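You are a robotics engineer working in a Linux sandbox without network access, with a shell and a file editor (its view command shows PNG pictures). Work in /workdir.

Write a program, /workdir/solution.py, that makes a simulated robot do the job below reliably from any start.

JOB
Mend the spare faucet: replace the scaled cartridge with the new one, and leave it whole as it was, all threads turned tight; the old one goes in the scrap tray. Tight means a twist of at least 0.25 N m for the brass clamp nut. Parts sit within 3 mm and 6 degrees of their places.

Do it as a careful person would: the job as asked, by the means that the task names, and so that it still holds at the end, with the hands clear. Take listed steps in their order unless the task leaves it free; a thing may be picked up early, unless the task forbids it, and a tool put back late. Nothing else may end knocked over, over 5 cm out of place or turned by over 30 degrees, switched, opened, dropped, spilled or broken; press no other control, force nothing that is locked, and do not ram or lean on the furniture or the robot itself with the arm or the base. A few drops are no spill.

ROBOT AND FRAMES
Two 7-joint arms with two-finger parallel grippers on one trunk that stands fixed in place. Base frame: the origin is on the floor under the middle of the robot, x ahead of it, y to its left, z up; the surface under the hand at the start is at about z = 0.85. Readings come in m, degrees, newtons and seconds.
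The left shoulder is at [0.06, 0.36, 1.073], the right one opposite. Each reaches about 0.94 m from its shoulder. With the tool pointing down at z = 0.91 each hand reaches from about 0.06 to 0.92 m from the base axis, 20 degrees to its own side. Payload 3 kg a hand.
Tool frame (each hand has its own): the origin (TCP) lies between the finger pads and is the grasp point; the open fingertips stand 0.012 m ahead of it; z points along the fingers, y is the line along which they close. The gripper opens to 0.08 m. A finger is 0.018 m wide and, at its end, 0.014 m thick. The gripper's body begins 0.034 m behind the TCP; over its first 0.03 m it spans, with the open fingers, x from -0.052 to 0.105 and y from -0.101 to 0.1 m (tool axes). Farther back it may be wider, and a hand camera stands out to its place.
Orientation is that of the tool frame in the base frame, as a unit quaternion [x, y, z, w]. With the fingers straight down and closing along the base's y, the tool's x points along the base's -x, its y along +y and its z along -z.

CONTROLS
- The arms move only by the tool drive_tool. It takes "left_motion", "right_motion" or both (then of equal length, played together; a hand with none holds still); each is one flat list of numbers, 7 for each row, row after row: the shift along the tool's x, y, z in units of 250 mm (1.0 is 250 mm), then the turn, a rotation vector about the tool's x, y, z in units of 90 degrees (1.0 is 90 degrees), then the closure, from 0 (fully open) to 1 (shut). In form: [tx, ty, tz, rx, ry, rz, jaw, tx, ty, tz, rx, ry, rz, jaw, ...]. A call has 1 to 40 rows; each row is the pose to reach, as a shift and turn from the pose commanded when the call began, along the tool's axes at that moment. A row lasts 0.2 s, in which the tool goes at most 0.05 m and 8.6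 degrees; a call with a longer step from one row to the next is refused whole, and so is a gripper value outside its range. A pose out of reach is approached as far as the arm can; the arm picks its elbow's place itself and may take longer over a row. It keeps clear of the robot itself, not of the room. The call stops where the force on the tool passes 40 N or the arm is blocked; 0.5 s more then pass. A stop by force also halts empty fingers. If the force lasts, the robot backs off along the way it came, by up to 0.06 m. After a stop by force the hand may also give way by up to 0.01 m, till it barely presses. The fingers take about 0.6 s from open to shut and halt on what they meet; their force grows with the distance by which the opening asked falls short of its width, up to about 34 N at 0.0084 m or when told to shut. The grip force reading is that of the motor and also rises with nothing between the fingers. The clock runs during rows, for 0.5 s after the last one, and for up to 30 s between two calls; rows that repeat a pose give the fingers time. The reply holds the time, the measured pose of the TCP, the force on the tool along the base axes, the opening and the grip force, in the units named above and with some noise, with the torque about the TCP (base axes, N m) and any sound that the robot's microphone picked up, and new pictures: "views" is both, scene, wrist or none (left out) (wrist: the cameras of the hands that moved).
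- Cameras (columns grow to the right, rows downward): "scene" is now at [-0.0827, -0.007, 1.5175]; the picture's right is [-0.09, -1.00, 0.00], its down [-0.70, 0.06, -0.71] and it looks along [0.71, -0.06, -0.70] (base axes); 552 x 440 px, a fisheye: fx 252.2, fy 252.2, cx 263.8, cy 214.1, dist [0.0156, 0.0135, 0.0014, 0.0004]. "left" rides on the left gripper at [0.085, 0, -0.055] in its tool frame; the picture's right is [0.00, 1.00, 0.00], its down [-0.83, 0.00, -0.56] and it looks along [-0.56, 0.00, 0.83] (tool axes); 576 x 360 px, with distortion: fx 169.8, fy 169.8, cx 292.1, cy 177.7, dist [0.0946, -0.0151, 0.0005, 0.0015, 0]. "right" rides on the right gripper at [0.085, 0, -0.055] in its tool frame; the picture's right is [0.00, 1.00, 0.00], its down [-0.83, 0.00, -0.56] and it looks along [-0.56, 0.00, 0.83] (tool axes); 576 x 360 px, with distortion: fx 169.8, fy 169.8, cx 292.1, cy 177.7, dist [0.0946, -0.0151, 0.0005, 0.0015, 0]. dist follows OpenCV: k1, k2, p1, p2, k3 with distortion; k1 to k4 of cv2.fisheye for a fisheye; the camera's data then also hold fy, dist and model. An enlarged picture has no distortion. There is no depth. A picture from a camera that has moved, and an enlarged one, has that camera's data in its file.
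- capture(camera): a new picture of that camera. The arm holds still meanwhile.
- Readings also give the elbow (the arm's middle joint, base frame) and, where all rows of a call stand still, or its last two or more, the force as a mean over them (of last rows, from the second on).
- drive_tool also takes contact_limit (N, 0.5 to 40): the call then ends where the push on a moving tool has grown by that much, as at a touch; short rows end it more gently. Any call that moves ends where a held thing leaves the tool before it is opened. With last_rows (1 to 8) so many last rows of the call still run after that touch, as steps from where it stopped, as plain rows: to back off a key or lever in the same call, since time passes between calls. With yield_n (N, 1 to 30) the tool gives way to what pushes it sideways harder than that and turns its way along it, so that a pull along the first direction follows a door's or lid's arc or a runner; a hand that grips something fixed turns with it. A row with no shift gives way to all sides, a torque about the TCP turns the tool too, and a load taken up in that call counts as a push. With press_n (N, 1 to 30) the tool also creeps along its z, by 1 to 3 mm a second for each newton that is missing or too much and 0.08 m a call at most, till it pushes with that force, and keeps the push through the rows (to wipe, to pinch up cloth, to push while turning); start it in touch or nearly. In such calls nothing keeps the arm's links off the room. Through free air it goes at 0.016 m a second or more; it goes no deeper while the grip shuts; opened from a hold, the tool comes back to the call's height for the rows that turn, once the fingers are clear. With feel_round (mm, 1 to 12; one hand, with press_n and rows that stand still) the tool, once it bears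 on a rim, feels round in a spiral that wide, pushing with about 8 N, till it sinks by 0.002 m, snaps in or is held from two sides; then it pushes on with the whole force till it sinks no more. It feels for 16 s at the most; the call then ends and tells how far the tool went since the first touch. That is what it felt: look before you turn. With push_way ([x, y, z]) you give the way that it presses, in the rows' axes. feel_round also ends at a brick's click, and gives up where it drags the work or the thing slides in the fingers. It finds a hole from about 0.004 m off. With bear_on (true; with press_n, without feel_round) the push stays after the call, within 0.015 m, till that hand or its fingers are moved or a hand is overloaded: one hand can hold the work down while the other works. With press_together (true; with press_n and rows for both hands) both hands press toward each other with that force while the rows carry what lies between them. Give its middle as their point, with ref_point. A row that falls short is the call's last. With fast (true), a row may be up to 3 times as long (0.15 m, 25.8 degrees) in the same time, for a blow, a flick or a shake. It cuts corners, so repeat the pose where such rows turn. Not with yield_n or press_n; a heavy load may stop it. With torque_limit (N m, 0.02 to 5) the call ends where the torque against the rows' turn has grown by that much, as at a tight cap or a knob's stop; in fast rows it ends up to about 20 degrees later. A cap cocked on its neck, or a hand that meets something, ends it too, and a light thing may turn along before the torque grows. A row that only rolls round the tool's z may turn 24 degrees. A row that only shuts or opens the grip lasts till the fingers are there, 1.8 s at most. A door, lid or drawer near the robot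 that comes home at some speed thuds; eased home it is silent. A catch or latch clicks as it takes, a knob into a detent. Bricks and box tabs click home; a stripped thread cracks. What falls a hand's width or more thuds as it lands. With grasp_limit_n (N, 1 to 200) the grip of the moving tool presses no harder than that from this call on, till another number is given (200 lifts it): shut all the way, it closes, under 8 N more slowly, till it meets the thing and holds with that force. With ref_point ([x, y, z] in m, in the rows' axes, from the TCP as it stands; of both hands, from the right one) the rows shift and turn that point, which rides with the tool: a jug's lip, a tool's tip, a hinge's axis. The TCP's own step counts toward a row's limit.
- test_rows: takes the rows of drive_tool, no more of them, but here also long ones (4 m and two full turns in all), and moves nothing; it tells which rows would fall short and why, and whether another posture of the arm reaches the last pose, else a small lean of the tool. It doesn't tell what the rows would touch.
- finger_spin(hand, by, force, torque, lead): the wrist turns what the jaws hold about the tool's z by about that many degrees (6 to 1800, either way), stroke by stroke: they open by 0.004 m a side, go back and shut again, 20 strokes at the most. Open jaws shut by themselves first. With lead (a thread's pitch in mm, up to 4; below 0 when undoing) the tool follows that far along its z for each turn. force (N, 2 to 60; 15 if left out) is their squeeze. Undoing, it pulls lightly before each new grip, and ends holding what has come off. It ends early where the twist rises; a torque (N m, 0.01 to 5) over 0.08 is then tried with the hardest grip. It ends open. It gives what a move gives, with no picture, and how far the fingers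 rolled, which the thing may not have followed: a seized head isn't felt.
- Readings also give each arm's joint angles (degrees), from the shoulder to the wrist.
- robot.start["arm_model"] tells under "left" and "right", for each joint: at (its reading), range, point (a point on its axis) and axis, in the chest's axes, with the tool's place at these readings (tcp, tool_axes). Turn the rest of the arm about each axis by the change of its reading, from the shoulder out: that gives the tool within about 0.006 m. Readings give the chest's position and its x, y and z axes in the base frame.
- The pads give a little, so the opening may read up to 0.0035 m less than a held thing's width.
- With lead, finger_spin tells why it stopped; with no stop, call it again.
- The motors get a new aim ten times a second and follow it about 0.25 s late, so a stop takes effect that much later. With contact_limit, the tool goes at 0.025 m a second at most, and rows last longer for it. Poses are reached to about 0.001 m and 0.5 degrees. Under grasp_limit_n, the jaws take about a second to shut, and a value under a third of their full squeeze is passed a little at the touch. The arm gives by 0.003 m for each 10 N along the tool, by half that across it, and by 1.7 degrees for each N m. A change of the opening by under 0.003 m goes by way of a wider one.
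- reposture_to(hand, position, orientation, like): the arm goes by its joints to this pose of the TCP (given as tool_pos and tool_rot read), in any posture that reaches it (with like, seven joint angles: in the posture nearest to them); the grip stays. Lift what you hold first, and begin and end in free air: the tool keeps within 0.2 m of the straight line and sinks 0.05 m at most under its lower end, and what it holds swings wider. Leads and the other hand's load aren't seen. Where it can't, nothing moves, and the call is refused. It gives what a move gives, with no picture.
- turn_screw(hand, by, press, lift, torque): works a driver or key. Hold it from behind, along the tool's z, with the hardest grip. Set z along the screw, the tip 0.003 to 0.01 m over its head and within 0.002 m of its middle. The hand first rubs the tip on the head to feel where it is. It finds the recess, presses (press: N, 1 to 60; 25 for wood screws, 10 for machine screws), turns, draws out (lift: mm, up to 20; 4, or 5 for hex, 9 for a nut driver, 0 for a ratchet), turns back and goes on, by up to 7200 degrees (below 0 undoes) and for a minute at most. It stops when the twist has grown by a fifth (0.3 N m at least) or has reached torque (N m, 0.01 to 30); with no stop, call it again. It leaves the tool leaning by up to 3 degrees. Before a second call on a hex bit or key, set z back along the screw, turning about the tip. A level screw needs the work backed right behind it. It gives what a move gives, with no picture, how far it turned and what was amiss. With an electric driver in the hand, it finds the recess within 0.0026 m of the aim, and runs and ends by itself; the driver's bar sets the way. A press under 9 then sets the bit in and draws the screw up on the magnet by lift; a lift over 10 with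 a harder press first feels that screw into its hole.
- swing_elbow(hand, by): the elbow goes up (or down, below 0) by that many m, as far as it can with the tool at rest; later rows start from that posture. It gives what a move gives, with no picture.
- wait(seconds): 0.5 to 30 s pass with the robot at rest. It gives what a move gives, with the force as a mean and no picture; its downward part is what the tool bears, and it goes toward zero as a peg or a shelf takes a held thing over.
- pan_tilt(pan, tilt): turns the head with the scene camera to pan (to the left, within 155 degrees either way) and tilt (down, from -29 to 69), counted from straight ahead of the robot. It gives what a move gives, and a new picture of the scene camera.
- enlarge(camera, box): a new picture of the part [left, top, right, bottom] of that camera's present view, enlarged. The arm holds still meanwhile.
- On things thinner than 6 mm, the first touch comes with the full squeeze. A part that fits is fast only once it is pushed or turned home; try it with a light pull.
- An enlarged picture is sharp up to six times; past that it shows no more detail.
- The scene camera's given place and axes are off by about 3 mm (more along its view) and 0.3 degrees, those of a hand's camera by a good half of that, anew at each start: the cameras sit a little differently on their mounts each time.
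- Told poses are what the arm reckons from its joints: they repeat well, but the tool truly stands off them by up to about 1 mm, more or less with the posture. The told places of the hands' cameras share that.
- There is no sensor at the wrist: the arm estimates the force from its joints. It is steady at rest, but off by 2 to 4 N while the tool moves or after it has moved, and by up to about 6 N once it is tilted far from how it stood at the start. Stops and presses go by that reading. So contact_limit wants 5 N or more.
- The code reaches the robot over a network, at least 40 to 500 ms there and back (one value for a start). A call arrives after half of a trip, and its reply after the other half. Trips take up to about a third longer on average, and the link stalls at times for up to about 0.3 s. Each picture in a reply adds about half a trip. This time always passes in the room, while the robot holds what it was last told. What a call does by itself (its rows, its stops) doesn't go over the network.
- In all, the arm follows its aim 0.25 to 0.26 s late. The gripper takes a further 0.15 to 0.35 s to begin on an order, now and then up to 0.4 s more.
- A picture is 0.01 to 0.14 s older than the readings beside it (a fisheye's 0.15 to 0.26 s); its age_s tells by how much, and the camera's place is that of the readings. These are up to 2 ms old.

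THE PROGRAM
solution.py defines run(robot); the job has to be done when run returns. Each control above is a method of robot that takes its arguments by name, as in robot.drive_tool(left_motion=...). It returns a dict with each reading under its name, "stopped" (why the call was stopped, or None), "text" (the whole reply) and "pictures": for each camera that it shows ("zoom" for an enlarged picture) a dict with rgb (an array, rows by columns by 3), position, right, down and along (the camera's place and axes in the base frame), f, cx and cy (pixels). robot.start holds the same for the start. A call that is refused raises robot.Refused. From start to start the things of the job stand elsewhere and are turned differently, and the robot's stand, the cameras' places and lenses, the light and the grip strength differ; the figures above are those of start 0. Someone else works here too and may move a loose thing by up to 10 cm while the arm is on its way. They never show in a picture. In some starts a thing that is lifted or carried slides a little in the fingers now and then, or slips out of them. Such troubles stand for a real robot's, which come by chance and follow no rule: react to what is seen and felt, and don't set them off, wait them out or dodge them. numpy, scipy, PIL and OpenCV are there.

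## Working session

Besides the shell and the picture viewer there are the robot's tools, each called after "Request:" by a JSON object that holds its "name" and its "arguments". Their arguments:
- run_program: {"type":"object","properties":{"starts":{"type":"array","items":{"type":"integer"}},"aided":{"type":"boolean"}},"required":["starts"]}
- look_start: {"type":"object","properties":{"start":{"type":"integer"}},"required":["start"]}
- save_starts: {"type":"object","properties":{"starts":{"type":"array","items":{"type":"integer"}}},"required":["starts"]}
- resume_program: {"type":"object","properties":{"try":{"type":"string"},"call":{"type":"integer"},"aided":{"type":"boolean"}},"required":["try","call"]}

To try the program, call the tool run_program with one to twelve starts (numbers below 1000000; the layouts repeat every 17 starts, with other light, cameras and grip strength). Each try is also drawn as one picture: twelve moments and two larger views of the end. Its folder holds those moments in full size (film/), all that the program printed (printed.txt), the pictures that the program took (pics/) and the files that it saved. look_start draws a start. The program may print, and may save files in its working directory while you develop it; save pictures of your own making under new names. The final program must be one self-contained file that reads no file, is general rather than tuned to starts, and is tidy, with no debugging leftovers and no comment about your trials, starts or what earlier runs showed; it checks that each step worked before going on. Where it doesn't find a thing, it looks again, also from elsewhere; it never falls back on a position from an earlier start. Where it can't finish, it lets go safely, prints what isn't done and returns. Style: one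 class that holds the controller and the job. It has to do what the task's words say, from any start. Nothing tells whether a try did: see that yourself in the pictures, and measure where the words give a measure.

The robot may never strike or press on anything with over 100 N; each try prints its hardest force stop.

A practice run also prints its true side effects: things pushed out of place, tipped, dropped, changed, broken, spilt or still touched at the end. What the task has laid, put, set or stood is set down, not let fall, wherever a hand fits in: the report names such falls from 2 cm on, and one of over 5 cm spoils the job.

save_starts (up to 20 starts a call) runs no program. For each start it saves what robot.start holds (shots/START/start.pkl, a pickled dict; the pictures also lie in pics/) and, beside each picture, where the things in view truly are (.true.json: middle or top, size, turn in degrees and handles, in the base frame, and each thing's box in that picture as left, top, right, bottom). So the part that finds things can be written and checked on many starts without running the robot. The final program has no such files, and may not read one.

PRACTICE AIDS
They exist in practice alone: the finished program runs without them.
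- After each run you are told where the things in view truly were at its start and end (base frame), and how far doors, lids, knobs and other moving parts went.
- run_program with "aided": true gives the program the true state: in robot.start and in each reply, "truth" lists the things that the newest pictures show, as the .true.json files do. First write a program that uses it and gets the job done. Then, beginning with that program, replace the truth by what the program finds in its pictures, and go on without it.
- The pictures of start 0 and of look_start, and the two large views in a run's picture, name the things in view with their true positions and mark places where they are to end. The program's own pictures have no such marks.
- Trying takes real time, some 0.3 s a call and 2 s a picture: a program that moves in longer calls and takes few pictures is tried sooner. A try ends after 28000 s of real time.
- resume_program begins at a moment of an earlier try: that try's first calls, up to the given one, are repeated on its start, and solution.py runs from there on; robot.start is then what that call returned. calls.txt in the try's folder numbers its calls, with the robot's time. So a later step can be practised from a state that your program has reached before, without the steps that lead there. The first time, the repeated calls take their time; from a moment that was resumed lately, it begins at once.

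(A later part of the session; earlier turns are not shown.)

```bash
cd /workdir; grep -v ' \. ' runs/015_start12/log.txt | cut -c1-200 | head -230
```

```text
   0.0  > survey new cartridge
   0.0   > find_faucet
   8.8    fit#0 v[2] 0.76 [566.1 205.3 850.3] lean 0.0@0 x@-91.9
   8.8   < find_faucet   cpu 1.0 
   8.8   > calibrate
  22.4    fit#1 v[3] 0.71 [571.4 205.3 850. ] lean 0.0@0 x@-91.2
  22.4    fit#2 v[4] 0.60 [570.9 200.7 850. ] lean 0.0@0 x@-92.6
  22.4    fit#3 v[5] 0.72 [565.6 201.5 850. ] lean 0.0@0 x@-91.2
  22.4    fit#4 v[6] 0.57 [570.7 204.8 850. ] lean 0.0@0 x@-91.0
  22.4    fit#5 v[3] 0.82 [569.  202.6 850. ] lean 0.0@0 x@-91.2
  22.4    fit#6 v[4] 0.74 [568.7 202.9 850. ] lean 0.0@0 x@-90.9
  22.4    fit#7 v[5] 0.83 [568.8 202.9 850. ] lean 0.0@0 x@-91.4
  22.4    fit#8 v[6] 0.66 [568.5 202.4 850. ] lean 0.0@0 x@-91.0
  22.4    fit#9 v[3] 0.82 [569.  202.7 850. ] lean 0.0@0 x@-91.2
  22.4    fit#10 v[4] 0.77 [568.7 202.8 850. ] lean 0.0@0 x@-90.9
  22.4    fit#11 v[5] 0.84 [568.8 202.8 850. ] lean 0.0@0 x@-91.5
  22.4    fit#12 v[6] 0.74 [568.5 202.6 850. ] lean 0.0@0 x@-91.1
  22.4   < calibrate  [-3.4 -2.1  1.6] cpu 1.7 
  22.4   > find_tray
  28.6   < find_tray   cpu 0.1 
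  28.6   > find new cartridge
  31.1    < suspects new cartridge ([428. 196. 850.])  cpu 0.2   TRUE [426. 197. 886.] tilt 0 yaw -169.0 z [0.856, 0.916]
  31.1    > examine new cartridge [428. 196. 850.]
  34.1     fit#13 v[11] 0.94 [429.5 196.4 852. ] lean 0.5@-7 x@0.0
  37.1     fit#14 v[11, 12] 0.80 [426.2 196.5 856.1] lean 0.2@-123 x@-0.0
  37.1    < examine new cartridge True  cpu 0.6   TRUE [426. 197. 886.] tilt 0 yaw -169.0 z [0.856, 0.916]
  37.1   < find new cartridge   cpu 0.9   TRUE [426. 197. 886.] tilt 0 yaw -169.0 z [0.856, 0.916]
  37.1  < survey new cartridge True  cpu 3.6   TRUE [426. 197. 886.] tilt 0 yaw -169.0 z [0.856, 0.916]
  37.1  > take_off lever
  37.1   > inspect lever
  45.8    fit#15 v[13, 14] 0.54 [568.9 203.  850. ] lean 0.0@0 x@-91.4
  45.8    fit#16 v[13, 14] 0.79 [568.6 202.9 850. ] lean 0.0@0 x@-91.3
  45.8    fit#17 v[13, 14] 0.74 [568.6 202.9 992.4] lean 0.1@-159 x@-91.1
  45.8   < inspect lever [568.6 202.9 992.4] lean 0.1@-159 x@-91.1  cpu 1.2   TRUE [ 568.  172. 1009.] tilt 0 yaw -91.0 z [0.992, 1.025]
  45.8   > pull_off lever [568.6 202.9 992.4] lean 0.1@-159 x@-91.1
  58.7     fit#18 v[15] 0.71 [ 568.1  203.1 1031.4] lean 0.7@179 x@-90.0
  58.7    < in_hand  [ 0.3 -0.5 15.7] lean 0.9@-112 x@1.0 cpu 0.1 
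  58.7   < pull_off lever   cpu 0.2   TRUE [ 567.  172. 1048.] tilt 0 yaw -91.0 z [1.031, 1.064]
  58.7   > set_down left
  58.7    < plan_set_down ([452. 304. 850.], -160, 0)  cpu 0.0 
  58.7    > lower left [452. 304. 850.] -160 0
  62.3      fit#19 v[16] 0.77 [451.7 304.6 884.6] lean 1.4@-89 x@-159.6
  62.3     < in_hand  [ 0.8 -0.6 15.5] lean 1.0@-54 x@0.0 cpu 0.1 
  67.8      fit#20 v[17] 0.81 [452.2 304.  851. ] lean 1.0@-122 x@-160.6
  67.8     < confirm lever True  cpu 0.2   TRUE [422. 294. 866.] tilt 0 yaw -160.0 z [0.85, 0.883]
  67.8    < lower   cpu 0.3 
  67.8   < set_down   cpu 0.4 
  67.8  < take_off lever True  cpu 1.7   TRUE [422. 294. 866.] tilt 0 yaw -160.0 z [0.85, 0.883]
  67.8  > take_off chrome cover
  67.8   > inspect chrome cover
  74.7    fit#21 v[18, 19] 0.39 [569.  203.3 850. ] lean 0.0@0 x@-91.6
  74.7    fit#22 v[18, 19] 0.86 [568.8 203.1 850. ] lean 0.0@0 x@-91.4
  74.7    fit#23 v[18, 19] 0.87 [568.8 203.1 957.3] lean 0.2@179 x@-91.4
  74.7   < inspect chrome cover [568.8 203.1 957.3] lean 0.2@179 x@-91.4  cpu 0.8   TRUE [568. 203. 975.] tilt 0 yaw -91.0 z [0.957, 0.992]
  74.7   > pull_off chrome cover [568.8 203.1 957.3] lean 0.2@179 x@-91.4
  89.7     fit#24 v[20] 0.77 [ 568.6  203.6 1032.2] lean 0.6@-123 x@-91.3
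  89.7    < in_hand  [ 0.2 -0.6 20.1] lean 0.7@-143 x@0.1 cpu 0.1 
  89.7   < pull_off chrome cover   cpu 0.2   TRUE [ 568.  203. 1049.] tilt 0 yaw -91.0 z [1.032, 1.067]
  89.7   > set_down left
  89.7    < plan_set_down ([560. 352. 850.], -100, 0)  cpu 0.0 
  89.7    > lower left [560. 352. 850.] -100 0
  92.7      fit#25 v[21] 0.75 [560.2 352.4 885.2] lean 0.8@14 x@-100.0
  92.7     < in_hand  [-0.1 -0.6 20.2] lean 0.7@-165 x@0.1 cpu 0.1 
  98.6      fit#26 v[22] 0.83 [561.3 353.  850.8] lean 0.6@-99 x@-100.1
  98.6     < confirm chrome cover True  cpu 0.2   TRUE [561. 352. 867.] tilt 0 yaw -100.0 z [0.85, 0.885]
  98.6    < lower   cpu 0.3 
  98.6   < set_down   cpu 0.4 
  98.6  < take_off chrome cover True  cpu 1.3   TRUE [561. 352. 867.] tilt 0 yaw -100.0 z [0.85, 0.885]
  98.6  > take_off clamp nut
  98.6   > inspect clamp nut
 104.1    fit#27 v[23, 24] 0.42 [568.9 203.1 850. ] lean 0.0@0 x@-91.4
 104.1    fit#28 v[23, 24] 0.81 [568.9 203.1 850. ] lean 0.0@0 x@-91.4
 104.1    fit#29 v[23, 24] 0.81 [569.1 202.6 957.7] lean 1.0@113 x@-91.4
 104.1   < inspect clamp nut [569.1 202.6 957.7] lean 1.0@113 x@-91.4  cpu 0.6   TRUE [568. 203. 972.] tilt 0 yaw -91.0 z [0.958, 0.987]
 104.1   > pull_off clamp nut [569.1 202.6 957.7] lean 1.0@113 x@-91.4
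 110.4    > unscrew [569.1 202.6 957.7] lean 1.0@113 x@-91.4
 159.1    < unscrew   cpu 0.1 
 163.0     fit#30 v[25] 0.91 [ 569.1  202.8 1031.5] lean 0.2@136 x@25.5
 163.0    < in_hand  [ 0.1 -0.6 18.3] lean 0.0@-160 x@116.9 cpu 0.1 
 163.0   < pull_off clamp nut   cpu 0.3   TRUE [ 569.  203. 1046.] tilt 0 yaw 180.0 z [1.031, 1.06]
 163.0   > set_down left
 163.0    < plan_set_down ([440.  64. 850.], -120, 0)  cpu 0.0 
 163.0    > lower left [440.  64. 850.] -120 0
 165.8      fit#31 v[26] 0.90 [440.4  63.4 884. ] lean 0.0@123 x@-3.4
 165.8     < in_hand  [-0.4 -0.5 18.4] lean 0.6@-162 x@116.9 cpu 0.1 
 171.5      fit#32 v[27] 0.94 [440.6  63.3 850.8] lean 0.0@135 x@-3.3
 171.5     < confirm clamp nut True  cpu 0.1   TRUE [440.  63. 864.] tilt 0 yaw 151.0 z [0.85, 0.879]
 171.5    < lower   cpu 0.3 
 171.5   < set_down   cpu 0.3 
 171.5  < take_off clamp nut True  cpu 1.2   TRUE [440.  63. 864.] tilt 0 yaw 151.0 z [0.85, 0.879]
 171.5  > scrap scaled cartridge
 171.5   > inspect scaled cartridge
 177.2    fit#33 v[28, 29] 0.58 [569. 203. 850.] lean 0.0@0 x@-91.4
 177.2    fit#34 v[28, 29] 0.74 [568.9 203.  850. ] lean 0.0@0 x@-91.4
 177.2    fit#35 v[28, 29] 0.77 [568.8 202.9 947.3] lean 0.2@-165 x@-91.4
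 177.2   < inspect scaled cartridge [568.8 202.9 947.3] lean 0.2@-165 x@-91.4  cpu 0.7   TRUE [568. 203. 977.] tilt 0 yaw -91.0 z [0.947, 1.007]
 177.2   > pull_off scaled cartridge [568.8 202.9 947.3] lean 0.2@-165 x@-91.4
 190.7     fit#36 v[30] 0.77 [ 569.   201.4 1031.4] lean 1.3@-111 x@-91.4
 190.7    < in_hand  [-1.8 -0.2 33.5] lean 1.8@-20 x@-0.2 cpu 0.1 
 190.7   < pull_off scaled cartridge   cpu 0.2   TRUE [ 569.  204. 1062.] tilt 0 yaw -91.0 z [1.032, 1.092]
 190.7   < plan_set_down ([618. -94. 854.], -140, 0)  cpu 0.0 
 193.5   < plan_set_down ([622. -90. 854.], -140, 0)  cpu 0.0 
 193.5   > lower left [622. -90. 854.] -140 0
 195.2     fit#37 v[32] 0.78 [620.8 -91.  891. ] lean 1.3@-28 x@-140.3
 195.2    < in_hand  [-2.1 -0.3 33.6] lean 1.6@-13 x@-0.2 cpu 0.1 
 201.8     fit#38 v[33] 0.72 [622.3 -90.2 853.8] lean 1.1@-25 x@-140.3
 201.8    < confirm scaled cartridge True  cpu 0.1   TRUE [623. -89. 884.] tilt 0 yaw -140.0 z [0.854, 0.914]
 201.8   < lower   cpu 0.3 
 201.8  < scrap scaled cartridge False  cpu 1.2   TRUE [623. -89. 884.] tilt 0 yaw -140.0 z [0.854, 0.914]
 201.8  > scrap scaled cartridge
 201.8  < scrap scaled cartridge True  cpu 0.0   TRUE [623. -89. 884.] tilt 0 yaw -140.0 z [0.854, 0.914]
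 201.8  > put_on new cartridge
 201.8   < is_home new cartridge False  cpu 0.0   TRUE [426. 197. 886.] tilt 0 yaw -169.0 z [0.856, 0.916]
 201.8   > pick new cartridge (left, right)
 201.8    < plan_grasp new cartridge (left, [426.1 196.4 888.6] lean 180.0@0 x@105.0, 0.0468)  cpu 0.6   TRUE [426. 197. 886.] tilt 0 yaw -169.0 z [0.856, 0.916]
 205.9     fit#39 v[34] 0.75 [426.2 196.4 856.1] lean 0.2@158 x@-0.0
 205.9    < confirm new cartridge True  cpu 0.2   TRUE [426. 197. 886.] tilt 0 yaw -169.0 z [0.856, 0.916]
 215.6     fit#40 v[35] 0.74 [426.5 196.4 886.9] lean 1.6@-69 x@0.1
 215.6    < in_hand  [-0.2 -0.7 32. ] lean 1.0@14 x@75.4 cpu 0.1 
 215.6   < pick new cartridge left  cpu 0.9   TRUE [426. 197. 917.] tilt 0 yaw -169.0 z [0.886, 0.947]
 215.6   > insert new cartridge
 217.8    fit#41 v[36] 0.83 [568.8 203.  850. ] lean 0.0@0 x@-91.4
 217.8     fit#42 v[37] 0.73 [ 569.9  202.6 1014.9] lean 0.0@-39 x@-16.2
 217.8    < in_hand  [ 0.4 -0.7 31.8] lean 1.4@10 x@75.4 cpu 0.1 
 228.3   < insert new cartridge   cpu 0.3   TRUE [569. 203. 977.] tilt 0 yaw 175.0 z [0.947, 1.007]
 229.6   > inspect new cartridge
 234.5    fit#43 v[38, 39] 0.62 [568.6 203.  850. ] lean 0.0@0 x@-91.4
 234.5    fit#44 v[38, 39] 0.72 [568.6 202.9 850. ] lean 0.0@0 x@-91.4
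 234.5    fit#45 v[38, 39] 0.74 [568.8 202.2 947.4] lean 0.3@84 x@-91.4
 234.5   < inspect new cartridge [568.8 202.2 947.4] lean 0.3@84 x@-91.4  cpu 0.7   TRUE [569. 203. 977.] tilt 0 yaw 175.0 z [0.947, 1.007]
 234.5   < is_home new cartridge True  cpu 0.0   TRUE [569. 203. 977.] tilt 0 yaw 175.0 z [0.947, 1.007]
 234.5  < put_on new cartridge True  cpu 2.0   TRUE [569. 203. 977.] tilt 0 yaw 175.0 z [0.947, 1.007]
 234.5  > put_on clamp nut
 234.5   > pick clamp nut (left, right)
 234.5    < plan_grasp clamp nut (left, [440.6  63.4 868.8] lean 180.0@0 x@60.0, 0.063)  cpu 0.7   TRUE [440.  63. 864.] tilt 0 yaw 151.0 z [0.85, 0.879]
 238.4     fit#46 v[40] 0.95 [440.7  63.5 850.8] lean 0.0@116 x@-3.4
 238.4    < confirm clamp nut True  cpu 0.2   TRUE [440.  63. 864.] tilt 0 yaw 151.0 z [0.85, 0.879]
 248.3     fit#47 v[41] 0.92 [439.6  63.1 880.1] lean 0.4@68 x@-3.2
 248.3    < in_hand  [-0.1 -0.5 18.2] lean 0.7@-172 x@116.9 cpu 0.1 
 248.3   < pick clamp nut left  cpu 1.0   TRUE [440.  64. 894.] tilt 0 yaw 151.0 z [0.88, 0.909]
 248.3   > insert clamp nut
 250.8    fit#48 v[42] 0.72 [569.  203.1 850. ] lean 0.0@0 x@-91.5
 250.8     fit#49 v[43] 0.91 [ 569.5  201.9 1033.3] lean 0.0@-124 x@25.2
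 250.8    < in_hand  [ 0.4 -0.6 18.1] lean 0.0@-173 x@116.9 cpu 0.1 
 259.4   < insert clamp nut   cpu 0.3   TRUE [568. 203. 977.] tilt 0 yaw 180.0 z [0.962, 0.991]
 259.4   > screw_down
 317.7    < twist -0.028  cpu 0.0 
 325.3    < twist 0.288  cpu 0.0 
 331.3    < twist 0.288  cpu 0.0 
 337.3    < twist 0.284  cpu 0.0 
 343.3    < twist 0.182  cpu 0.0 
 349.3    < twist 0.108  cpu 0.0 
 355.4    < twist 0.106  cpu 0.0 
 361.4    < twist -0.008  cpu 0.0 
 367.4    < twist 0.024  cpu 0.0 
the clamp nut does not get tight; taking the step up again
 368.6  > free_hands
 370.3  < free_hands   cpu 0.0 
 370.3  > put_on clamp nut
 370.3   > inspect clamp nut
 375.6    fit#50 v[44, 45] 0.44 [569.  203.1 850. ] lean 0.0@0 x@-91.6
 375.6    fit#51 v[44, 45] 0.73 [569.  203.3 850. ] lean 0.0@0 x@-91.6
 375.6    fit#52 v[44, 45] 0.79 [567.7 203.3 957.8] lean 1.9@-3 x@-91.6
 375.6   < inspect clamp nut [567.7 203.3 957.8] lean 1.9@-3 x@-91.6  cpu 0.6   TRUE [568. 203. 972.] tilt 0 yaw 158.0 z [0.958, 0.987]
 375.6   > pull_off clamp nut [567.7 203.3 957.8] lean 1.9@-3 x@-91.6
 382.7    > unscrew [567.7 203.3 957.8] lean 1.9@-3 x@-91.6
 431.2    < unscrew   cpu 0.1 
 435.0     fit#53 v[46] 0.90 [ 569.4  201.8 1031.6] lean 0.7@109 x@26.1
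 435.0    < in_hand  [-0.8 -0.6 17.7] lean 1.0@-171 x@117.2 cpu 0.1 
 435.0   < pull_off clamp nut   cpu 0.3   TRUE [ 569.  202. 1046.] tilt 0 yaw 73.0 z [1.031, 1.06]
 435.0   > insert clamp nut
 436.4    fit#54 v[47] 0.73 [568.7 203.2 850. ] lean 0.0@0 x@-91.5
 436.4     fit#55 v[48] 0.92 [ 570.2  202.3 1033. ] lean 0.7@-71 x@25.8
 436.4    < in_hand  [-0.6 -0.6 17.6] lean 1.1@-162 x@117.1 cpu 0.1 
 444.7   < insert clamp nut   cpu 0.3   TRUE [568. 204. 977.] tilt 0 yaw 72.0 z [0.962, 0.991]
 444.7   > screw_down
 501.0    < twist 0.032  cpu 0.0 
 508.6    < twist 0.5  cpu 0.0 
 510.2   < screw_down   cpu 0.1 
 511.6   > inspect clamp nut
 516.4    fit#56 v[49, 50] 0.45 [568.9 203.5 850. ] lean 0.0@0 x@-92.5
 516.4    fit#57 v[49, 50] 0.74 [568.8 203.7 850. ] lean 0.0@0 x@-92.5
 516.4    fit#58 v[49, 50] 0.82 [567.9 203.6 957.8] lean 1.7@-3 x@-92.5
 516.4   < inspect clamp nut [567.9 203.6 957.8] lean 1.7@-3 x@-92.5  cpu 0.7   TRUE [568. 204. 972.] tilt 0 yaw 42.0 z [0.958, 0.987]
 516.4   < is_home clamp nut True  cpu 0.0   TRUE [568. 204. 972.] tilt 0 yaw 42.0 z [0.958, 0.987]
 516.4  < put_on clamp nut True  cpu 2.0   TRUE [568. 204. 972.] tilt 0 yaw 42.0 z [0.958, 0.987]
 516.4  > put_on chrome cover
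 516.4   < is_home chrome cover False  cpu 0.0   TRUE [561. 352. 867.] tilt 0 yaw -100.0 z [0.85, 0.885]
 516.4   > pick chrome cover (left, right)
 516.4    < plan_grasp chrome cover (left, [561.3 352.9 871.8] lean 180.0@0 x@135.0, 0.0708)  cpu 0.4   TRUE [561. 352. 867.] tilt 0 yaw -100.0 z [0.85, 0.885]
 520.2     fit#59 v[51] 0.84 [561.2 352.9 850.8] lean 0.7@-81 x@-100.1
 520.2    < confirm chrome cover True  cpu 0.2   TRUE [561. 352. 867.] tilt 0 yaw -100.0 z [0.85, 0.885]
 530.1     fit#60 v[52] 0.76 [560.8 352.4 881.1] lean 0.7@38 x@-100.1
 530.1    < in_hand  [-0.3 -0.7 20.5] lean 0.0@60 x@-55.1 cpu 0.1 
 530.1   < pick chrome cover left  cpu 0.7   TRUE [561. 353. 898.] tilt 1 yaw -100.0 z [0.88, 0.916]
 530.1   > insert chrome cover
 532.8    fit#61 v[53] 0.71 [568.5 204.1 850. ] lean 0.0@0 x@-92.3
 532.8     fit#62 v[54] 0.73 [ 568.8  204.  1037.8] lean 0.0@-31 x@-147.7
 532.8    < in_hand  [-0.1 -0.7 20.5] lean 0.0@42 x@-55.1 cpu 0.1 
 541.3    fit#63 v[55] 0.75 [568.4 203.9 850. ] lean 0.0@0 x@-91.9
 541.3     fit#64 v[56] 0.76 [ 568.7  203.5 1037.9] lean 0.0@135 x@-147.3
 541.3    < in_hand  [-0.2 -0.7 20.5] lean 0.0@41 x@-55.1 cpu 0.1 
 553.1   < insert chrome cover   cpu 0.7   TRUE [568. 204. 975.] tilt 0 yaw -147.0 z [0.957, 0.992]
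 554.5   > inspect chrome cover
 559.3    fit#65 v[57, 58] 0.42 [568.5 203.7 850. ] lean 0.0@0 x@-92.4
 559.3    fit#66 v[57, 58] 0.81 [568.1 203.7 850. ] lean 0.0@0 x@-92.2
 559.3    fit#67 v[57, 58] 0.86 [568.1 203.7 957.2] lean 0.1@160 x@-92.2
 559.3   < inspect chrome cover [568.1 203.7 957.2] lean 0.1@160 x@-92.2  cpu 0.8   TRUE [568. 204. 975.] tilt 0 yaw -147.0 z [0.957, 0.992]
 559.3   < is_home chrome cover True  cpu 0.0   TRUE [568. 204. 975.] tilt 0 yaw -147.0 z [0.957, 0.992]
 559.3  < put_on chrome cover True  cpu 2.2   TRUE [568. 204. 975.] tilt 0 yaw -147.0 z [0.957, 0.992]
 559.3  > put_on lever
 559.3   < is_home lever False  cpu 0.0   TRUE [422. 294. 866.] tilt 0 yaw -160.0 z [0.85, 0.883]
 559.3   > pick lever (left, right)
 559.3    < plan_grasp lever (left, [452.1 303.9 866.5] lean 180.0@0 x@19.4, 0.0577)  cpu 0.0   TRUE [422. 294. 866.] tilt 0 yaw -160.0 z [0.85, 0.883]
 563.7     fit#68 v[59] 0.78 [452.2 304.  851. ] lean 1.1@-150 x@-160.7
 563.7    < confirm lever True  cpu 0.2   TRUE [422. 294. 866.] tilt 0 yaw -160.0 z [0.85, 0.883]
 572.7     fit#69 v[60] 0.84 [450.7 304.  880. ] lean 1.1@114 x@-160.5
 572.7    < in_hand  [-0.9 -0.6 16. ] lean 1.3@118 x@0.5 cpu 0.1 
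 572.7   < pick lever left  cpu 0.4   TRUE [421. 294. 897.] tilt 0 yaw -161.0 z [0.88, 0.913]
 572.7   > insert lever
 576.1    fit#70 v[61] 0.84 [568.5 203.6 850. ] lean 0.0@0 x@-91.8
 576.1     fit#71 v[62] 0.73 [ 568.4  203.3 1057.4] lean 2.0@157 x@-92.5
 576.1    < in_hand  [-0.9 -0.6 16. ] lean 1.5@170 x@-0.2 cpu 0.1 
 586.4   < insert lever   cpu 0.3   TRUE [ 567.  173. 1009.] tilt 0 yaw -92.0 z [0.992, 1.025]
 587.8   > inspect lever
 592.6    fit#72 v[63, 64] 0.53 [568.3 203.6 850. ] lean 0.0@0 x@-92.2
 592.6    fit#73 v[63, 64] 0.77 [567.9 203.7 850. ] lean 0.0@0 x@-91.6
 592.6    fit#74 v[63, 64] 0.72 [567.9 203.9 992.3] lean 0.5@-86 x@-91.1
 592.6   < inspect lever [567.9 203.9 992.3] lean 0.5@-86 x@-91.1  cpu 1.1   TRUE [ 567.  173. 1009.] tilt 0 yaw -92.0 z [0.992, 1.025]
 592.6   < is_home lever True  cpu 0.0   TRUE [ 567.  173. 1009.] tilt 0 yaw -92.0 z [0.992, 1.025]
```

View /workdir/runs/015_start12/film.png

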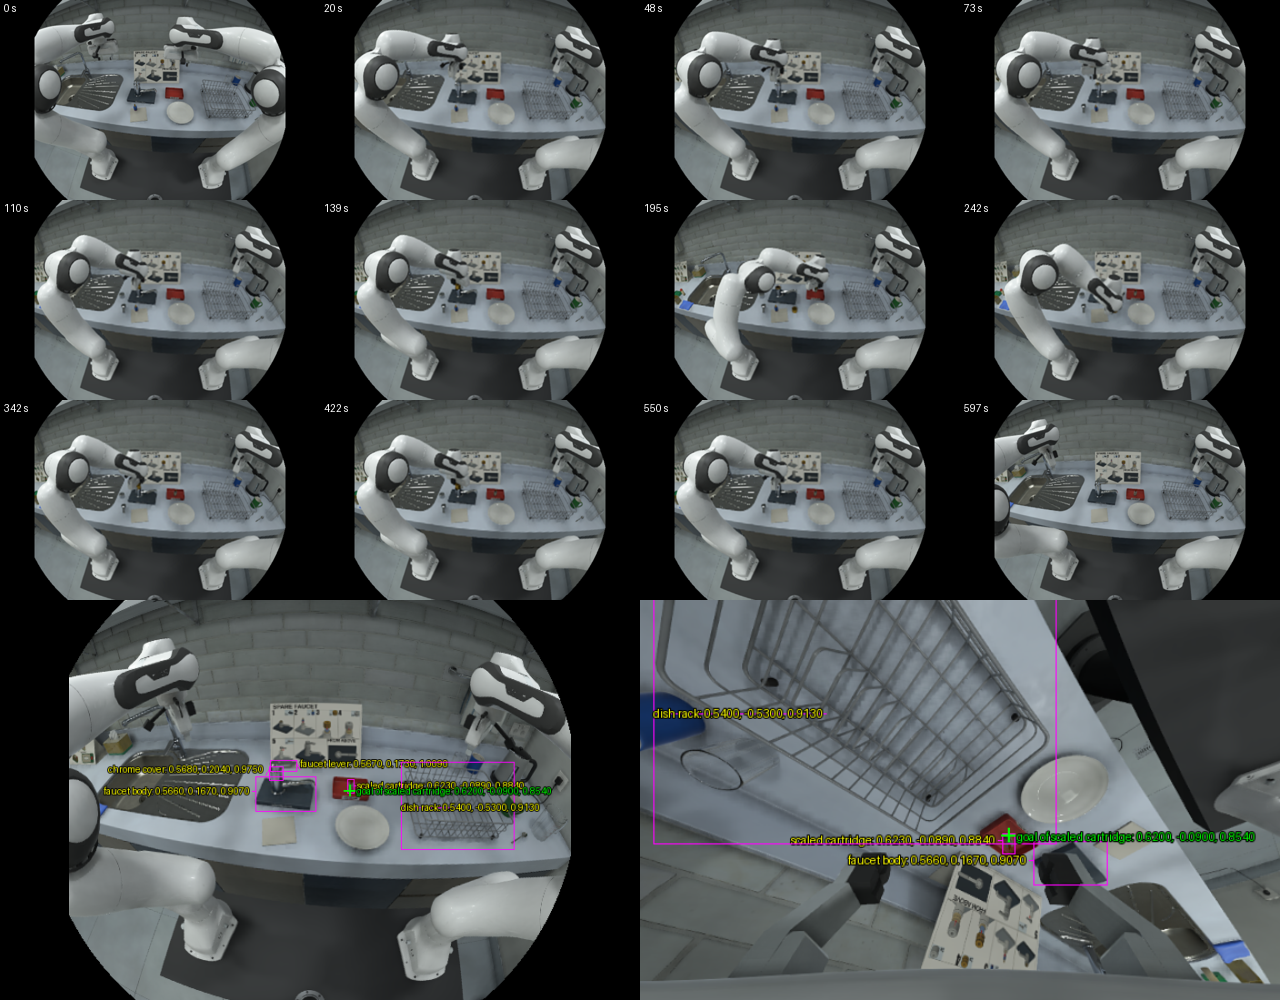

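```bash
cd /workdir; for s in 12 7 9 1; do echo == $s; awk '/> screw_down/{p=1} p{print} /< screw_down|get tight/{p=0}' runs/015_start$s/log.txt | grep -E "torque_limit|twist|tight|heard" | sed -e 's/j \[.*\]//' | cut -c1-190; done
```

```text
== 12
 270.4    . 206 drive l 14 {'torque_limit': 0.28} [568.4 203.1 978.9] y151.3 t0.0 F [1.3, -0.9, 2.2] Tz -0.03 w 0.0408 35.5  
 283.8    . 214 drive l 14 {'torque_limit': 0.28} [568.9 203.  977.8] y151.5 t0.0 F [1.3, -0.2, 2.7] Tz 0.13 w 0.0398 34.6  
 294.7    . 219 drive l 14 {'torque_limit': 0.28} [568.4 203.1 976.6] y151.3 t0.1 F [-3.2, 2.3, 4.4] Tz -0.03 w 0.0408 34.6  
 307.1    . 227 drive l 14 {'torque_limit': 0.28} [569.  203.5 976.1] y-143.0 t0.2 F [0.4, 1.9, 3.6] Tz 0.17 w 0.0399 31.0  stopped in row 13 (left hand): the torque grew by the amount asked
 317.7    < twist -0.028  cpu 0.0 
 325.3    < twist 0.288  cpu 0.0 
 331.3    < twist 0.288  cpu 0.0 
 337.3    < twist 0.284  cpu 0.0 
 343.3    < twist 0.182  cpu 0.0 
 349.3    < twist 0.108  cpu 0.0 
 355.4    < twist 0.106  cpu 0.0 
 361.4    < twist -0.008  cpu 0.0 
 367.4    < twist 0.024  cpu 0.0 
the clamp nut does not get tight; taking the step up again
 454.7    . 350 drive l 14 {'torque_limit': 0.28} [568.3 203.4 979. ] y151.5 t0.0 F [2.3, 1.6, 2.8] Tz 0.19 w 0.04 35.0  
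 467.1    . 358 drive l 14 {'torque_limit': 0.28} [568.6 203.3 978.3] y151.5 t0.2 F [-0.7, 1.1, 0.8] Tz 0.11 w 0.041 35.4  
 477.8    . 363 drive l 14 {'torque_limit': 0.28} [568.3 203.7 976.9] y151.4 t0.1 F [1.2, 0.8, 4.3] Tz 0.11 w 0.041 34.8  
 490.4    . 371 drive l 14 {'torque_limit': 0.28} [569.  203.9 975.4] y-149.7 t0.2 F [4.2, 1.9, 1.1] Tz -0.48 w 0.04 34.8  stopped in row 13 (left hand): the torque grew by the amount asked;
 501.0    < twist 0.032  cpu 0.0 
 508.6    < twist 0.5  cpu 0.0 
== 7
 285.2    . 201 drive l 14 {'torque_limit': 0.28} [632.9 170.4 979.5] y152.3 t0.0 F [-4.7, 0.8, 3.4] Tz 0.08 w 0.04 32.6  
 298.5    . 209 drive l 14 {'torque_limit': 0.28} [632.9 170.4 978.1] y152.3 t0.1 F [-1.8, 0.1, 1.6] Tz -0.1 w 0.0411 32.9  
 311.5    . 217 drive l 14 {'torque_limit': 0.28} [633.1 170.3 976.9] y151.1 t0.1 F [-0.8, -1.5, 1.5] Tz 0.07 w 0.0398 33.0  
 325.5    . 225 drive l 14 {'torque_limit': 0.28} [633.2 170.2 975.5] y-168.3 t0.1 F [0.9, 0.7, -0.4] Tz -0.15 w 0.0408 32.0  stopped in row 14 (left hand): the torque grew by the amount ask
 337.5    < twist 0.016  cpu 0.0 
 345.9    < twist 0.072  cpu 0.0 
 352.6    < twist -0.11  cpu 0.0 
 359.2    < twist 0.27  cpu 0.0 
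 365.7    < twist 0.216  cpu 0.0 
 372.3    < twist 0.36  cpu 0.0 
 378.9    < twist 0.252  cpu 0.0 
 385.4    < twist 0.32  cpu 0.0 
 392.0    < twist 0.168  cpu 0.0 
the clamp nut does not get tight; taking the step up again
 483.1    . 345 drive l 14 {'torque_limit': 0.28} [633.1 170.5 979.8] y152.3 t0.3 F [0.1, 1.9, 5.0] Tz 0.06 w 0.0406 32.9  
 497.3    . 353 drive l 14 {'torque_limit': 0.28} [632.9 170.6 978.4] y151.4 t0.1 F [1.3, 2.6, 2.3] Tz 0.0 w 0.0408 33.3  
 510.6    . 361 drive l 14 {'torque_limit': 0.28} [632.6 170.8 977.4] y151.9 t0.2 F [-1.6, 1.2, 1.6] Tz -0.04 w 0.0406 33.0  
 523.9    . 369 drive l 14 {'torque_limit': 0.28} [632.9 170.6 975.7] y-164.1 t0.2 F [0.5, 0.5, 0.0] Tz 0.01 w 0.0408 32.5  stopped in row 13 (left hand): the torque grew by the amount asked
 535.5    < twist 0.04  cpu 0.0 
 544.0    < twist 0.174  cpu 0.0 
 550.5    < twist 0.024  cpu 0.0 
 557.1    < twist -0.114  cpu 0.0 
 563.6    < twist -0.16  cpu 0.0 
 570.2    < twist 0.214  cpu 0.0 
 576.9    < twist 0.39  cpu 0.0 
 583.4    < twist 0.324  cpu 0.0 
 590.0    < twist 0.3  cpu 0.0 
== 9
 333.8    . 202 drive l 14 {'torque_limit': 0.28} [609.   82.1 978.8] y144.3 t0.1 F [-0.3, 1.6, 3.5] Tz 0.11 w 0.0401 30.7  
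 350.3    . 210 drive l 14 {'torque_limit': 0.28} [609.3  81.9 978. ] y144.5 t0.2 F [0.1, 2.7, 3.9] Tz 0.22 w 0.041 31.0  
 366.1    . 218 drive l 14 {'torque_limit': 0.28} [609.3  82.1 977.9] y144.1 t0.1 F [4.5, 0.1, 1.0] Tz 0.04 w 0.0403 30.6  
 380.3    . 226 drive l 14 {'torque_limit': 0.28} [608.6  82.4 976.9] y-12.5 t0.1 F [1.2, 0.5, -1.1] Tz 0.25 w 0.0408 31.3  stopped in row 6 (left hand): the torque grew by the amount asked;
 394.4    < twist 0.106  cpu 0.0 
 404.2    < twist 0.128  cpu 0.0 
 412.0    < twist 0.198  cpu 0.0 
 419.9    < twist 0.274  cpu 0.0 
 427.7    < twist 0.156  cpu 0.0 
 435.8    < twist 0.216  cpu 0.0 
 443.5    < twist 0.21  cpu 0.0 
 451.3    < twist 0.22  cpu 0.0 
 459.3    < twist 0.156  cpu 0.0 
the clamp nut does not get tight; taking the step up again
 564.8    . 347 drive l 14 {'torque_limit': 0.28} [608.5  82.4 979.7] y143.9 t0.3 F [-1.3, 0.4, 2.2] Tz 0.13 w 0.0408 30.8  
 580.7    . 355 drive l 14 {'torque_limit': 0.28} [609.4  82.  978. ] y144.0 t0.0 F [2.4, 2.5, 2.4] Tz 0.25 w 0.0408 31.2  
 595.8    . 363 drive l 14 {'torque_limit': 0.28} [607.8  82.9 976.5] y144.0 t0.3 F [-4.5, 2.1, 2.0] Tz 0.22 w 0.0406 30.8  
 610.8    . 371 drive l 14 {'torque_limit': 0.28} [609.4  82.1 975.6] y177.3 t0.2 F [-1.1, 2.7, -1.2] Tz 0.34 w 0.0401 30.9  stopped in row 14 (left hand): the torque grew by the amount aske
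 621.3    < twist 0.286  cpu 0.0 
 631.0    < twist 0.236  cpu 0.0 
 638.7    < twist 0.324  cpu 0.0 
 646.4    < twist 0.054  cpu 0.0 
 654.2    < twist 0.282  cpu 0.0 
 662.0    < twist 0.374  cpu 0.0 
 669.7    < twist 0.52  cpu 0.0 
 677.5    < twist 0.39  cpu 0.0 
 685.2    < twist 0.562  cpu 0.0 
== 1
 376.6    . 226 drive l 14 {'torque_limit': 0.28} [737.3 132.2 979.4] y154.0 t0.4 F [3.3, -0.3, 1.4] Tz -0.03 w 0.0412 27.8  
 389.1    . 232 drive l 14 {'torque_limit': 0.28} [737.3 132.  978.8] y153.5 t0.3 F [2.8, 1.5, 1.2] Tz -0.1 w 0.0412 28.0  
 403.8    . 240 drive l 14 {'torque_limit': 0.28} [737.9 131.9 978. ] y153.9 t0.2 F [2.7, -1.1, 2.4] Tz -0.03 w 0.0403 27.6  
 418.8    . 248 drive l 13 {'torque_limit': 0.28} [737.  132.4 976.5] y159.6 t0.1 F [-2.7, 1.5, 0.3] Tz 0.01 w 0.0397 27.4  stopped in row 13 (left hand): the torque grew by the amount asked
 434.2    < twist -0.114  cpu 0.0 
 444.0    < twist -0.216  cpu 0.0 
 451.8    < twist -0.072  cpu 0.0 
 459.6    < twist 0.082  cpu 0.0 
 467.5    < twist 0.256  cpu 0.0 
 475.3    < twist 0.044  cpu 0.0 
 483.1    < twist -0.024  cpu 0.0 
 490.9    < twist -0.034  cpu 0.0 
 498.9    < twist -0.064  cpu 0.0 
the clamp nut does not get tight; taking the step up again
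 617.5    . 376 drive l 14 {'torque_limit': 0.28} [735.7 132.9 979.7] y154.8 t0.0 F [-0.4, 0.5, 3.9] Tz 0.02 w 0.0403 27.8  
 631.8    . 384 drive l 14 {'torque_limit': 0.28} [735.7 133.  978.5] y153.7 t0.0 F [-3.5, 0.4, 1.8] Tz -0.34 w 0.0409 27.9  
 644.4    . 389 drive l 14 {'torque_limit': 0.28} [736.1 133.  977. ] y153.8 t0.1 F [1.1, 0.4, 3.9] Tz -0.24 w 0.0412 27.7  
 659.2    . 397 drive l 13 {'torque_limit': 0.28} [735.6 132.9 975.8] y159.2 t0.1 F [-1.8, -0.9, 1.0] Tz -0.59 w 0.0409 28.2  stopped in row 13 (left hand): the torque grew by the amount ask
 673.8    < twist -0.162  cpu 0.0 
 684.0    < twist 0.256  cpu 0.0 
```

```bash
cd /workdir; awk '$1>300 && $1<371' runs/015_start12/log.txt | cut -c1-190
```

```text
 300.1    . 222 drive l 1  [569.2 202.8 977. ] y82.9 t0.1 F [2.3, 1.3, -2.3] Tz 0.0 w 0.0588 0.0 j [14, 4, 4, 128, 0, 48, 100] 
 300.9    . 223 drive l 1  [569.2 202.8 977. ] y82.9 t0.1 F [1.7, 0.8, -2.0] Tz 0.0 w 0.0588 0.1 j [14, 4, 4, 128, 0, 48, 100] 
 301.6    . 224 drive l 1  [569.2 204.  976.9] y82.9 t0.1 F [1.6, 0.8, -2.0] Tz 0.06 w 0.0588 0.1 j [14, 4, 4, 128, 0, 48, 100] 
 302.4    . 225 drive l 1  [568.3 203.  976.8] y82.9 t0.1 F [1.8, 1.4, -1.4] Tz 0.05 w 0.0588 0.0 j [14, 4, 4, 128, 0, 48, 100] 
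 304.1    . 226 drive l 1  [568.6 203.  976.9] y82.9 t0.1 F [1.0, 1.0, 0.8] Tz 0.05 w 0.0411 34.7 j [14, 4, 4, 128, 0, 48, 100] 
 307.1    . 227 drive l 14 {'torque_limit': 0.28} [569.  203.5 976.1] y-143.0 t0.2 F [0.4, 1.9, 3.6] Tz 0.17 w 0.0399 31.0 j [5, 4, 12, 128, -1, 48, -125] stopped in row 13 (left hand): the 
 308.3    . 228 drive l 1  [569.  203.5 976.1] y-143.1 t0.2 F [1.4, 1.1, 0.9] Tz 0.07 w 0.0578 0.0 j [5, 4, 12, 128, -1, 48, -125] 
 309.4    . 229 drive l 3  [569.1 203.6 976.1] y-90.9 t0.3 F [0.1, 2.3, 0.0] Tz -0.02 w 0.0578 0.0 j [7, 4, 10, 128, -1, 48, -73] 
 310.2    . 230 drive l 1  [569.2 202.6 975.8] y-91.5 t0.3 F [1.4, 1.3, -2.0] Tz -0.02 w 0.0578 0.1 j [7, 4, 10, 128, -1, 48, -74] 
 310.9    . 231 drive l 1  [568.  203.4 975.8] y-91.5 t0.5 F [1.0, -0.2, -1.3] Tz -0.02 w 0.0578 0.0 j [7, 4, 10, 128, -2, 48, -73] 
 311.7    . 232 drive l 1  [569.4 202.6 975.7] y-91.5 t0.3 F [1.0, -1.0, 0.2] Tz 0.02 w 0.0578 0.0 j [7, 4, 10, 128, -1, 48, -74] 
 312.4    . 233 drive l 1  [569.4 203.7 976.9] y-91.5 t0.3 F [1.7, 0.5, -0.9] Tz 0.01 w 0.0578 0.0 j [7, 4, 10, 128, -1, 48, -74] 
 317.7    < twist -0.028  cpu 0.0 
 319.3    . 239 drive l 1  [568.7 204.1 976.7] y-91.3 t0.3 F [2.6, 2.0, -0.2] Tz 0.1 w 0.0408 35.0 j [7, 4, 10, 128, -1, 48, -73] 
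 320.1    . 240 drive l 1  [568.7 204.1 976.7] y-94.5 t0.3 F [1.6, -0.8, -0.7] Tz 0.27 w 0.0408 35.0 j [7, 4, 10, 128, -1, 48, -76] 
 325.3    < twist 0.288  cpu 0.0 
 326.1    . 246 drive l 1  [568.8 204.2 976.6] y-98.5 t0.2 F [4.2, -0.6, 0.1] Tz 0.55 w 0.0408 35.5 j [7, 4, 11, 128, -1, 48, -80] 
 331.3    < twist 0.288  cpu 0.0 
 332.1    . 252 drive l 1  [568.6 204.2 976.4] y-102.2 t0.2 F [1.2, 1.1, -2.4] Tz 0.72 w 0.0408 35.4 j [6, 4, 11, 128, -1, 47, -84] 
 337.3    < twist 0.284  cpu 0.0 
 338.1    . 258 drive l 1  [568.6 204.1 976.3] y-106.0 t0.2 F [-1.0, 0.7, 0.6] Tz 0.75 w 0.041 34.8 j [6, 4, 11, 128, -1, 47, -88] 
 343.3    < twist 0.182  cpu 0.0 
 344.1    . 264 drive l 1  [568.7 204.2 976.4] y-110.1 t0.2 F [-1.4, 0.8, -0.9] Tz 0.58 w 0.0411 35.0 j [6, 4, 11, 128, -1, 47, -92] 
 349.3    < twist 0.108  cpu 0.0 
 350.2    . 270 drive l 1  [568.5 203.9 976.3] y-114.4 t0.3 F [-3.6, 2.4, 1.1] Tz 0.56 w 0.041 35.0 j [6, 4, 11, 128, -1, 47, -96] 
 355.4    < twist 0.106  cpu 0.0 
 356.2    . 276 drive l 1  [568.8 204.1 976.3] y-118.7 t0.1 F [0.0, -0.6, 2.4] Tz 0.34 w 0.0408 35.2 j [6, 4, 11, 128, -1, 47, -101] 
 361.4    < twist -0.008  cpu 0.0 
 362.2    . 282 drive l 1  [568.9 204.2 976.3] y-122.8 t0.2 F [-1.6, 3.0, -0.3] Tz 0.39 w 0.0404 33.8 j [6, 4, 12, 128, -1, 47, -105] 
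 367.4    < twist 0.024  cpu 0.0 
 368.6    . 288 drive l 1  [568.8 204.2 976.4] y-123.2 t0.1 F [1.3, 1.8, -2.5] Tz 0.14 w 0.0582 0.0 j [6, 4, 12, 128, -1, 47, -105] 
 368.6  > free_hands
 370.3   . 289 drive l 6  [ 568.9  203.4 1046. ] y-123.2 t0.1 F [0.6, 2.4, -0.8] Tz 0.11 w 0.0582 0.1 j [6, -1, 12, 124, 0, 57, -106] 
 370.3  < free_hands   cpu 0.0 
 370.3  > put_on clamp nut
 370.3   > inspect clamp nut
```

```bash
cd /workdir; for s in 7 9 1; do echo == $s; awk '/stopped in row.*torque grew/{p=1} p{print} /< screw_down|get tight/{p=0}' runs/015_start$s/log.txt | grep -v twist | sed -e 's/j \[.*\]//' -e 's/drive l//' -e 's/\[[^]]*\] y/ y/' -e 's/F \[.*\] Tz/Tz/'| cut -c1-80 | awk '{printf "%s %s %s %s %s|", $5,$8,$10,$11,($1=="the"||$2=="<")?"\n":""}'; done
```

```text
== 7
{'torque_limit': t0.1 -0.15 w |y-168.4 0.04 0.0588 0.0 |y-106.3 -0.02 0.0588 0.1 |y-106.8 -0.02 0.0588 0.0 |y-107.2 0.1 0.0588 0.1 |y-106.8 0.07 0.0588 0.0 |y-107.2 0.04 0.0588 0.1 |y-107.4 -0.04 0.0408 33.0 |y-110.7 0.39 0.0408 33.3 |y-114.7 0.26 0.0403 31.5 |y-118.5 0.47 0.0398 29.4 |y-122.2 0.47 0.0398 30.0 |y-125.7 0.91 0.0398 30.2 |y-129.9 0.74 0.04 30.9 |y-133.7 0.6 0.0406 32.1 |y-138.1 0.82 0.0408 32.6 |y-139.0 0.09 0.059 0.1 |not taking step up 
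|{'torque_limit': t0.2 0.01 w |y-163.6 0.07 0.0588 0.0 |y-105.8 0.02 0.0588 0.1 |y-106.3 -0.01 0.0588 0.1 |y-106.8 0.0 0.0588 0.0 |y-107.2 0.04 0.0588 0.1 |y-107.2 0.02 0.0588 0.1 |y-106.8 0.1 0.0411 32.7 |y-110.2 0.45 0.0411 33.0 |y-114.3 0.51 0.0411 33.0 |y-118.5 0.28 0.0408 32.7 |y-122.8 0.09 0.0403 30.3 |y-126.1 0.66 0.0398 28.9 |y-129.9 0.52 0.0403 30.6 |y-133.8 0.72 0.0408 32.3 |y-138.1 0.65 0.0411 32.6 |y-138.8 0.09 0.059 0.0 |0.2    
|== 9
{'torque_limit': t0.1 0.25 w |y-12.6 0.16 0.0588 0.0 |y-116.1 0.2 0.0588 0.1 |y-115.6 0.28 0.0588 0.1 |y-115.6 0.26 0.0588 0.0 |y-116.1 0.21 0.0588 0.0 |y-115.6 0.12 0.0588 0.0 |y-115.6 -0.05 0.0403 30.6 |y-119.2 0.03 0.0403 30.8 |y-123.2 0.15 0.0401 30.7 |y-127.2 0.19 0.0401 31.0 |y-131.2 0.26 0.0398 31.5 |y-135.3 0.16 0.0398 31.4 |y-139.5 0.08 0.0398 30.9 |y-143.5 0.2 0.0398 31.1 |y-147.2 0.09 0.0398 31.4 |y-147.4 0.31 0.0578 0.1 |not taking step up 
|{'torque_limit': t0.2 0.34 w |y177.1 0.07 0.0581 0.1 |y-115.2 0.16 0.0581 0.0 |y-115.7 0.18 0.0581 0.1 |y-115.7 0.19 0.0408 31.2 |y-118.9 0.4 0.0408 31.3 |y-123.2 0.5 0.0406 30.2 |y-127.3 0.48 0.0401 28.1 |y-130.8 0.54 0.0398 27.8 |y-134.5 0.62 0.0398 28.1 |y-138.3 0.77 0.0398 27.7 |y-142.4 0.61 0.0403 29.1 |y-146.3 1.0 0.0408 30.1 |y-147.4 0.27 0.0588 0.0 |0.2    
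|== 1
{'torque_limit': t0.1 0.01 w |y159.6 -0.01 0.058 0.1 |y-71.2 -0.28 0.058 0.0 |y-71.4 -0.09 0.058 0.1 |y-71.9 -0.06 0.058 0.1 |y-72.4 -0.07 0.058 0.0 |y-71.9 -0.09 0.058 0.0 |y-72.0 -0.37 0.0409 28.4 |y-75.2 0.15 0.0406 27.7 |y-79.4 0.22 0.04 27.9 |y-82.5 0.49 0.04 28.2 |y-86.4 0.65 0.0403 28.0 |y-90.6 0.41 0.0409 28.5 |y-94.8 0.36 0.0412 27.5 |y-98.9 0.26 0.0412 27.9 |y-103.1 0.23 0.0409 28.5 |y-104.0 -0.11 0.0589 0.1 |not taking step up 
|{'torque_limit': t0.1 -0.59 w |y159.9 -0.32 0.0589 0.1 |y-71.3 -0.19 0.0589 0.1 |y-71.6 -0.23 0.0589 0.1 |y-72.5 -0.1 0.0589 0.1 |y-72.5 -0.05 0.0589 0.1 |y-72.5 -0.12 0.0589 0.0 |y-72.0 0.01 0.04 27.7 |y-74.9 0.47 0.0403 27.9 |y-76.0 -0.1 0.0583 0.2 |0.1    
|
```

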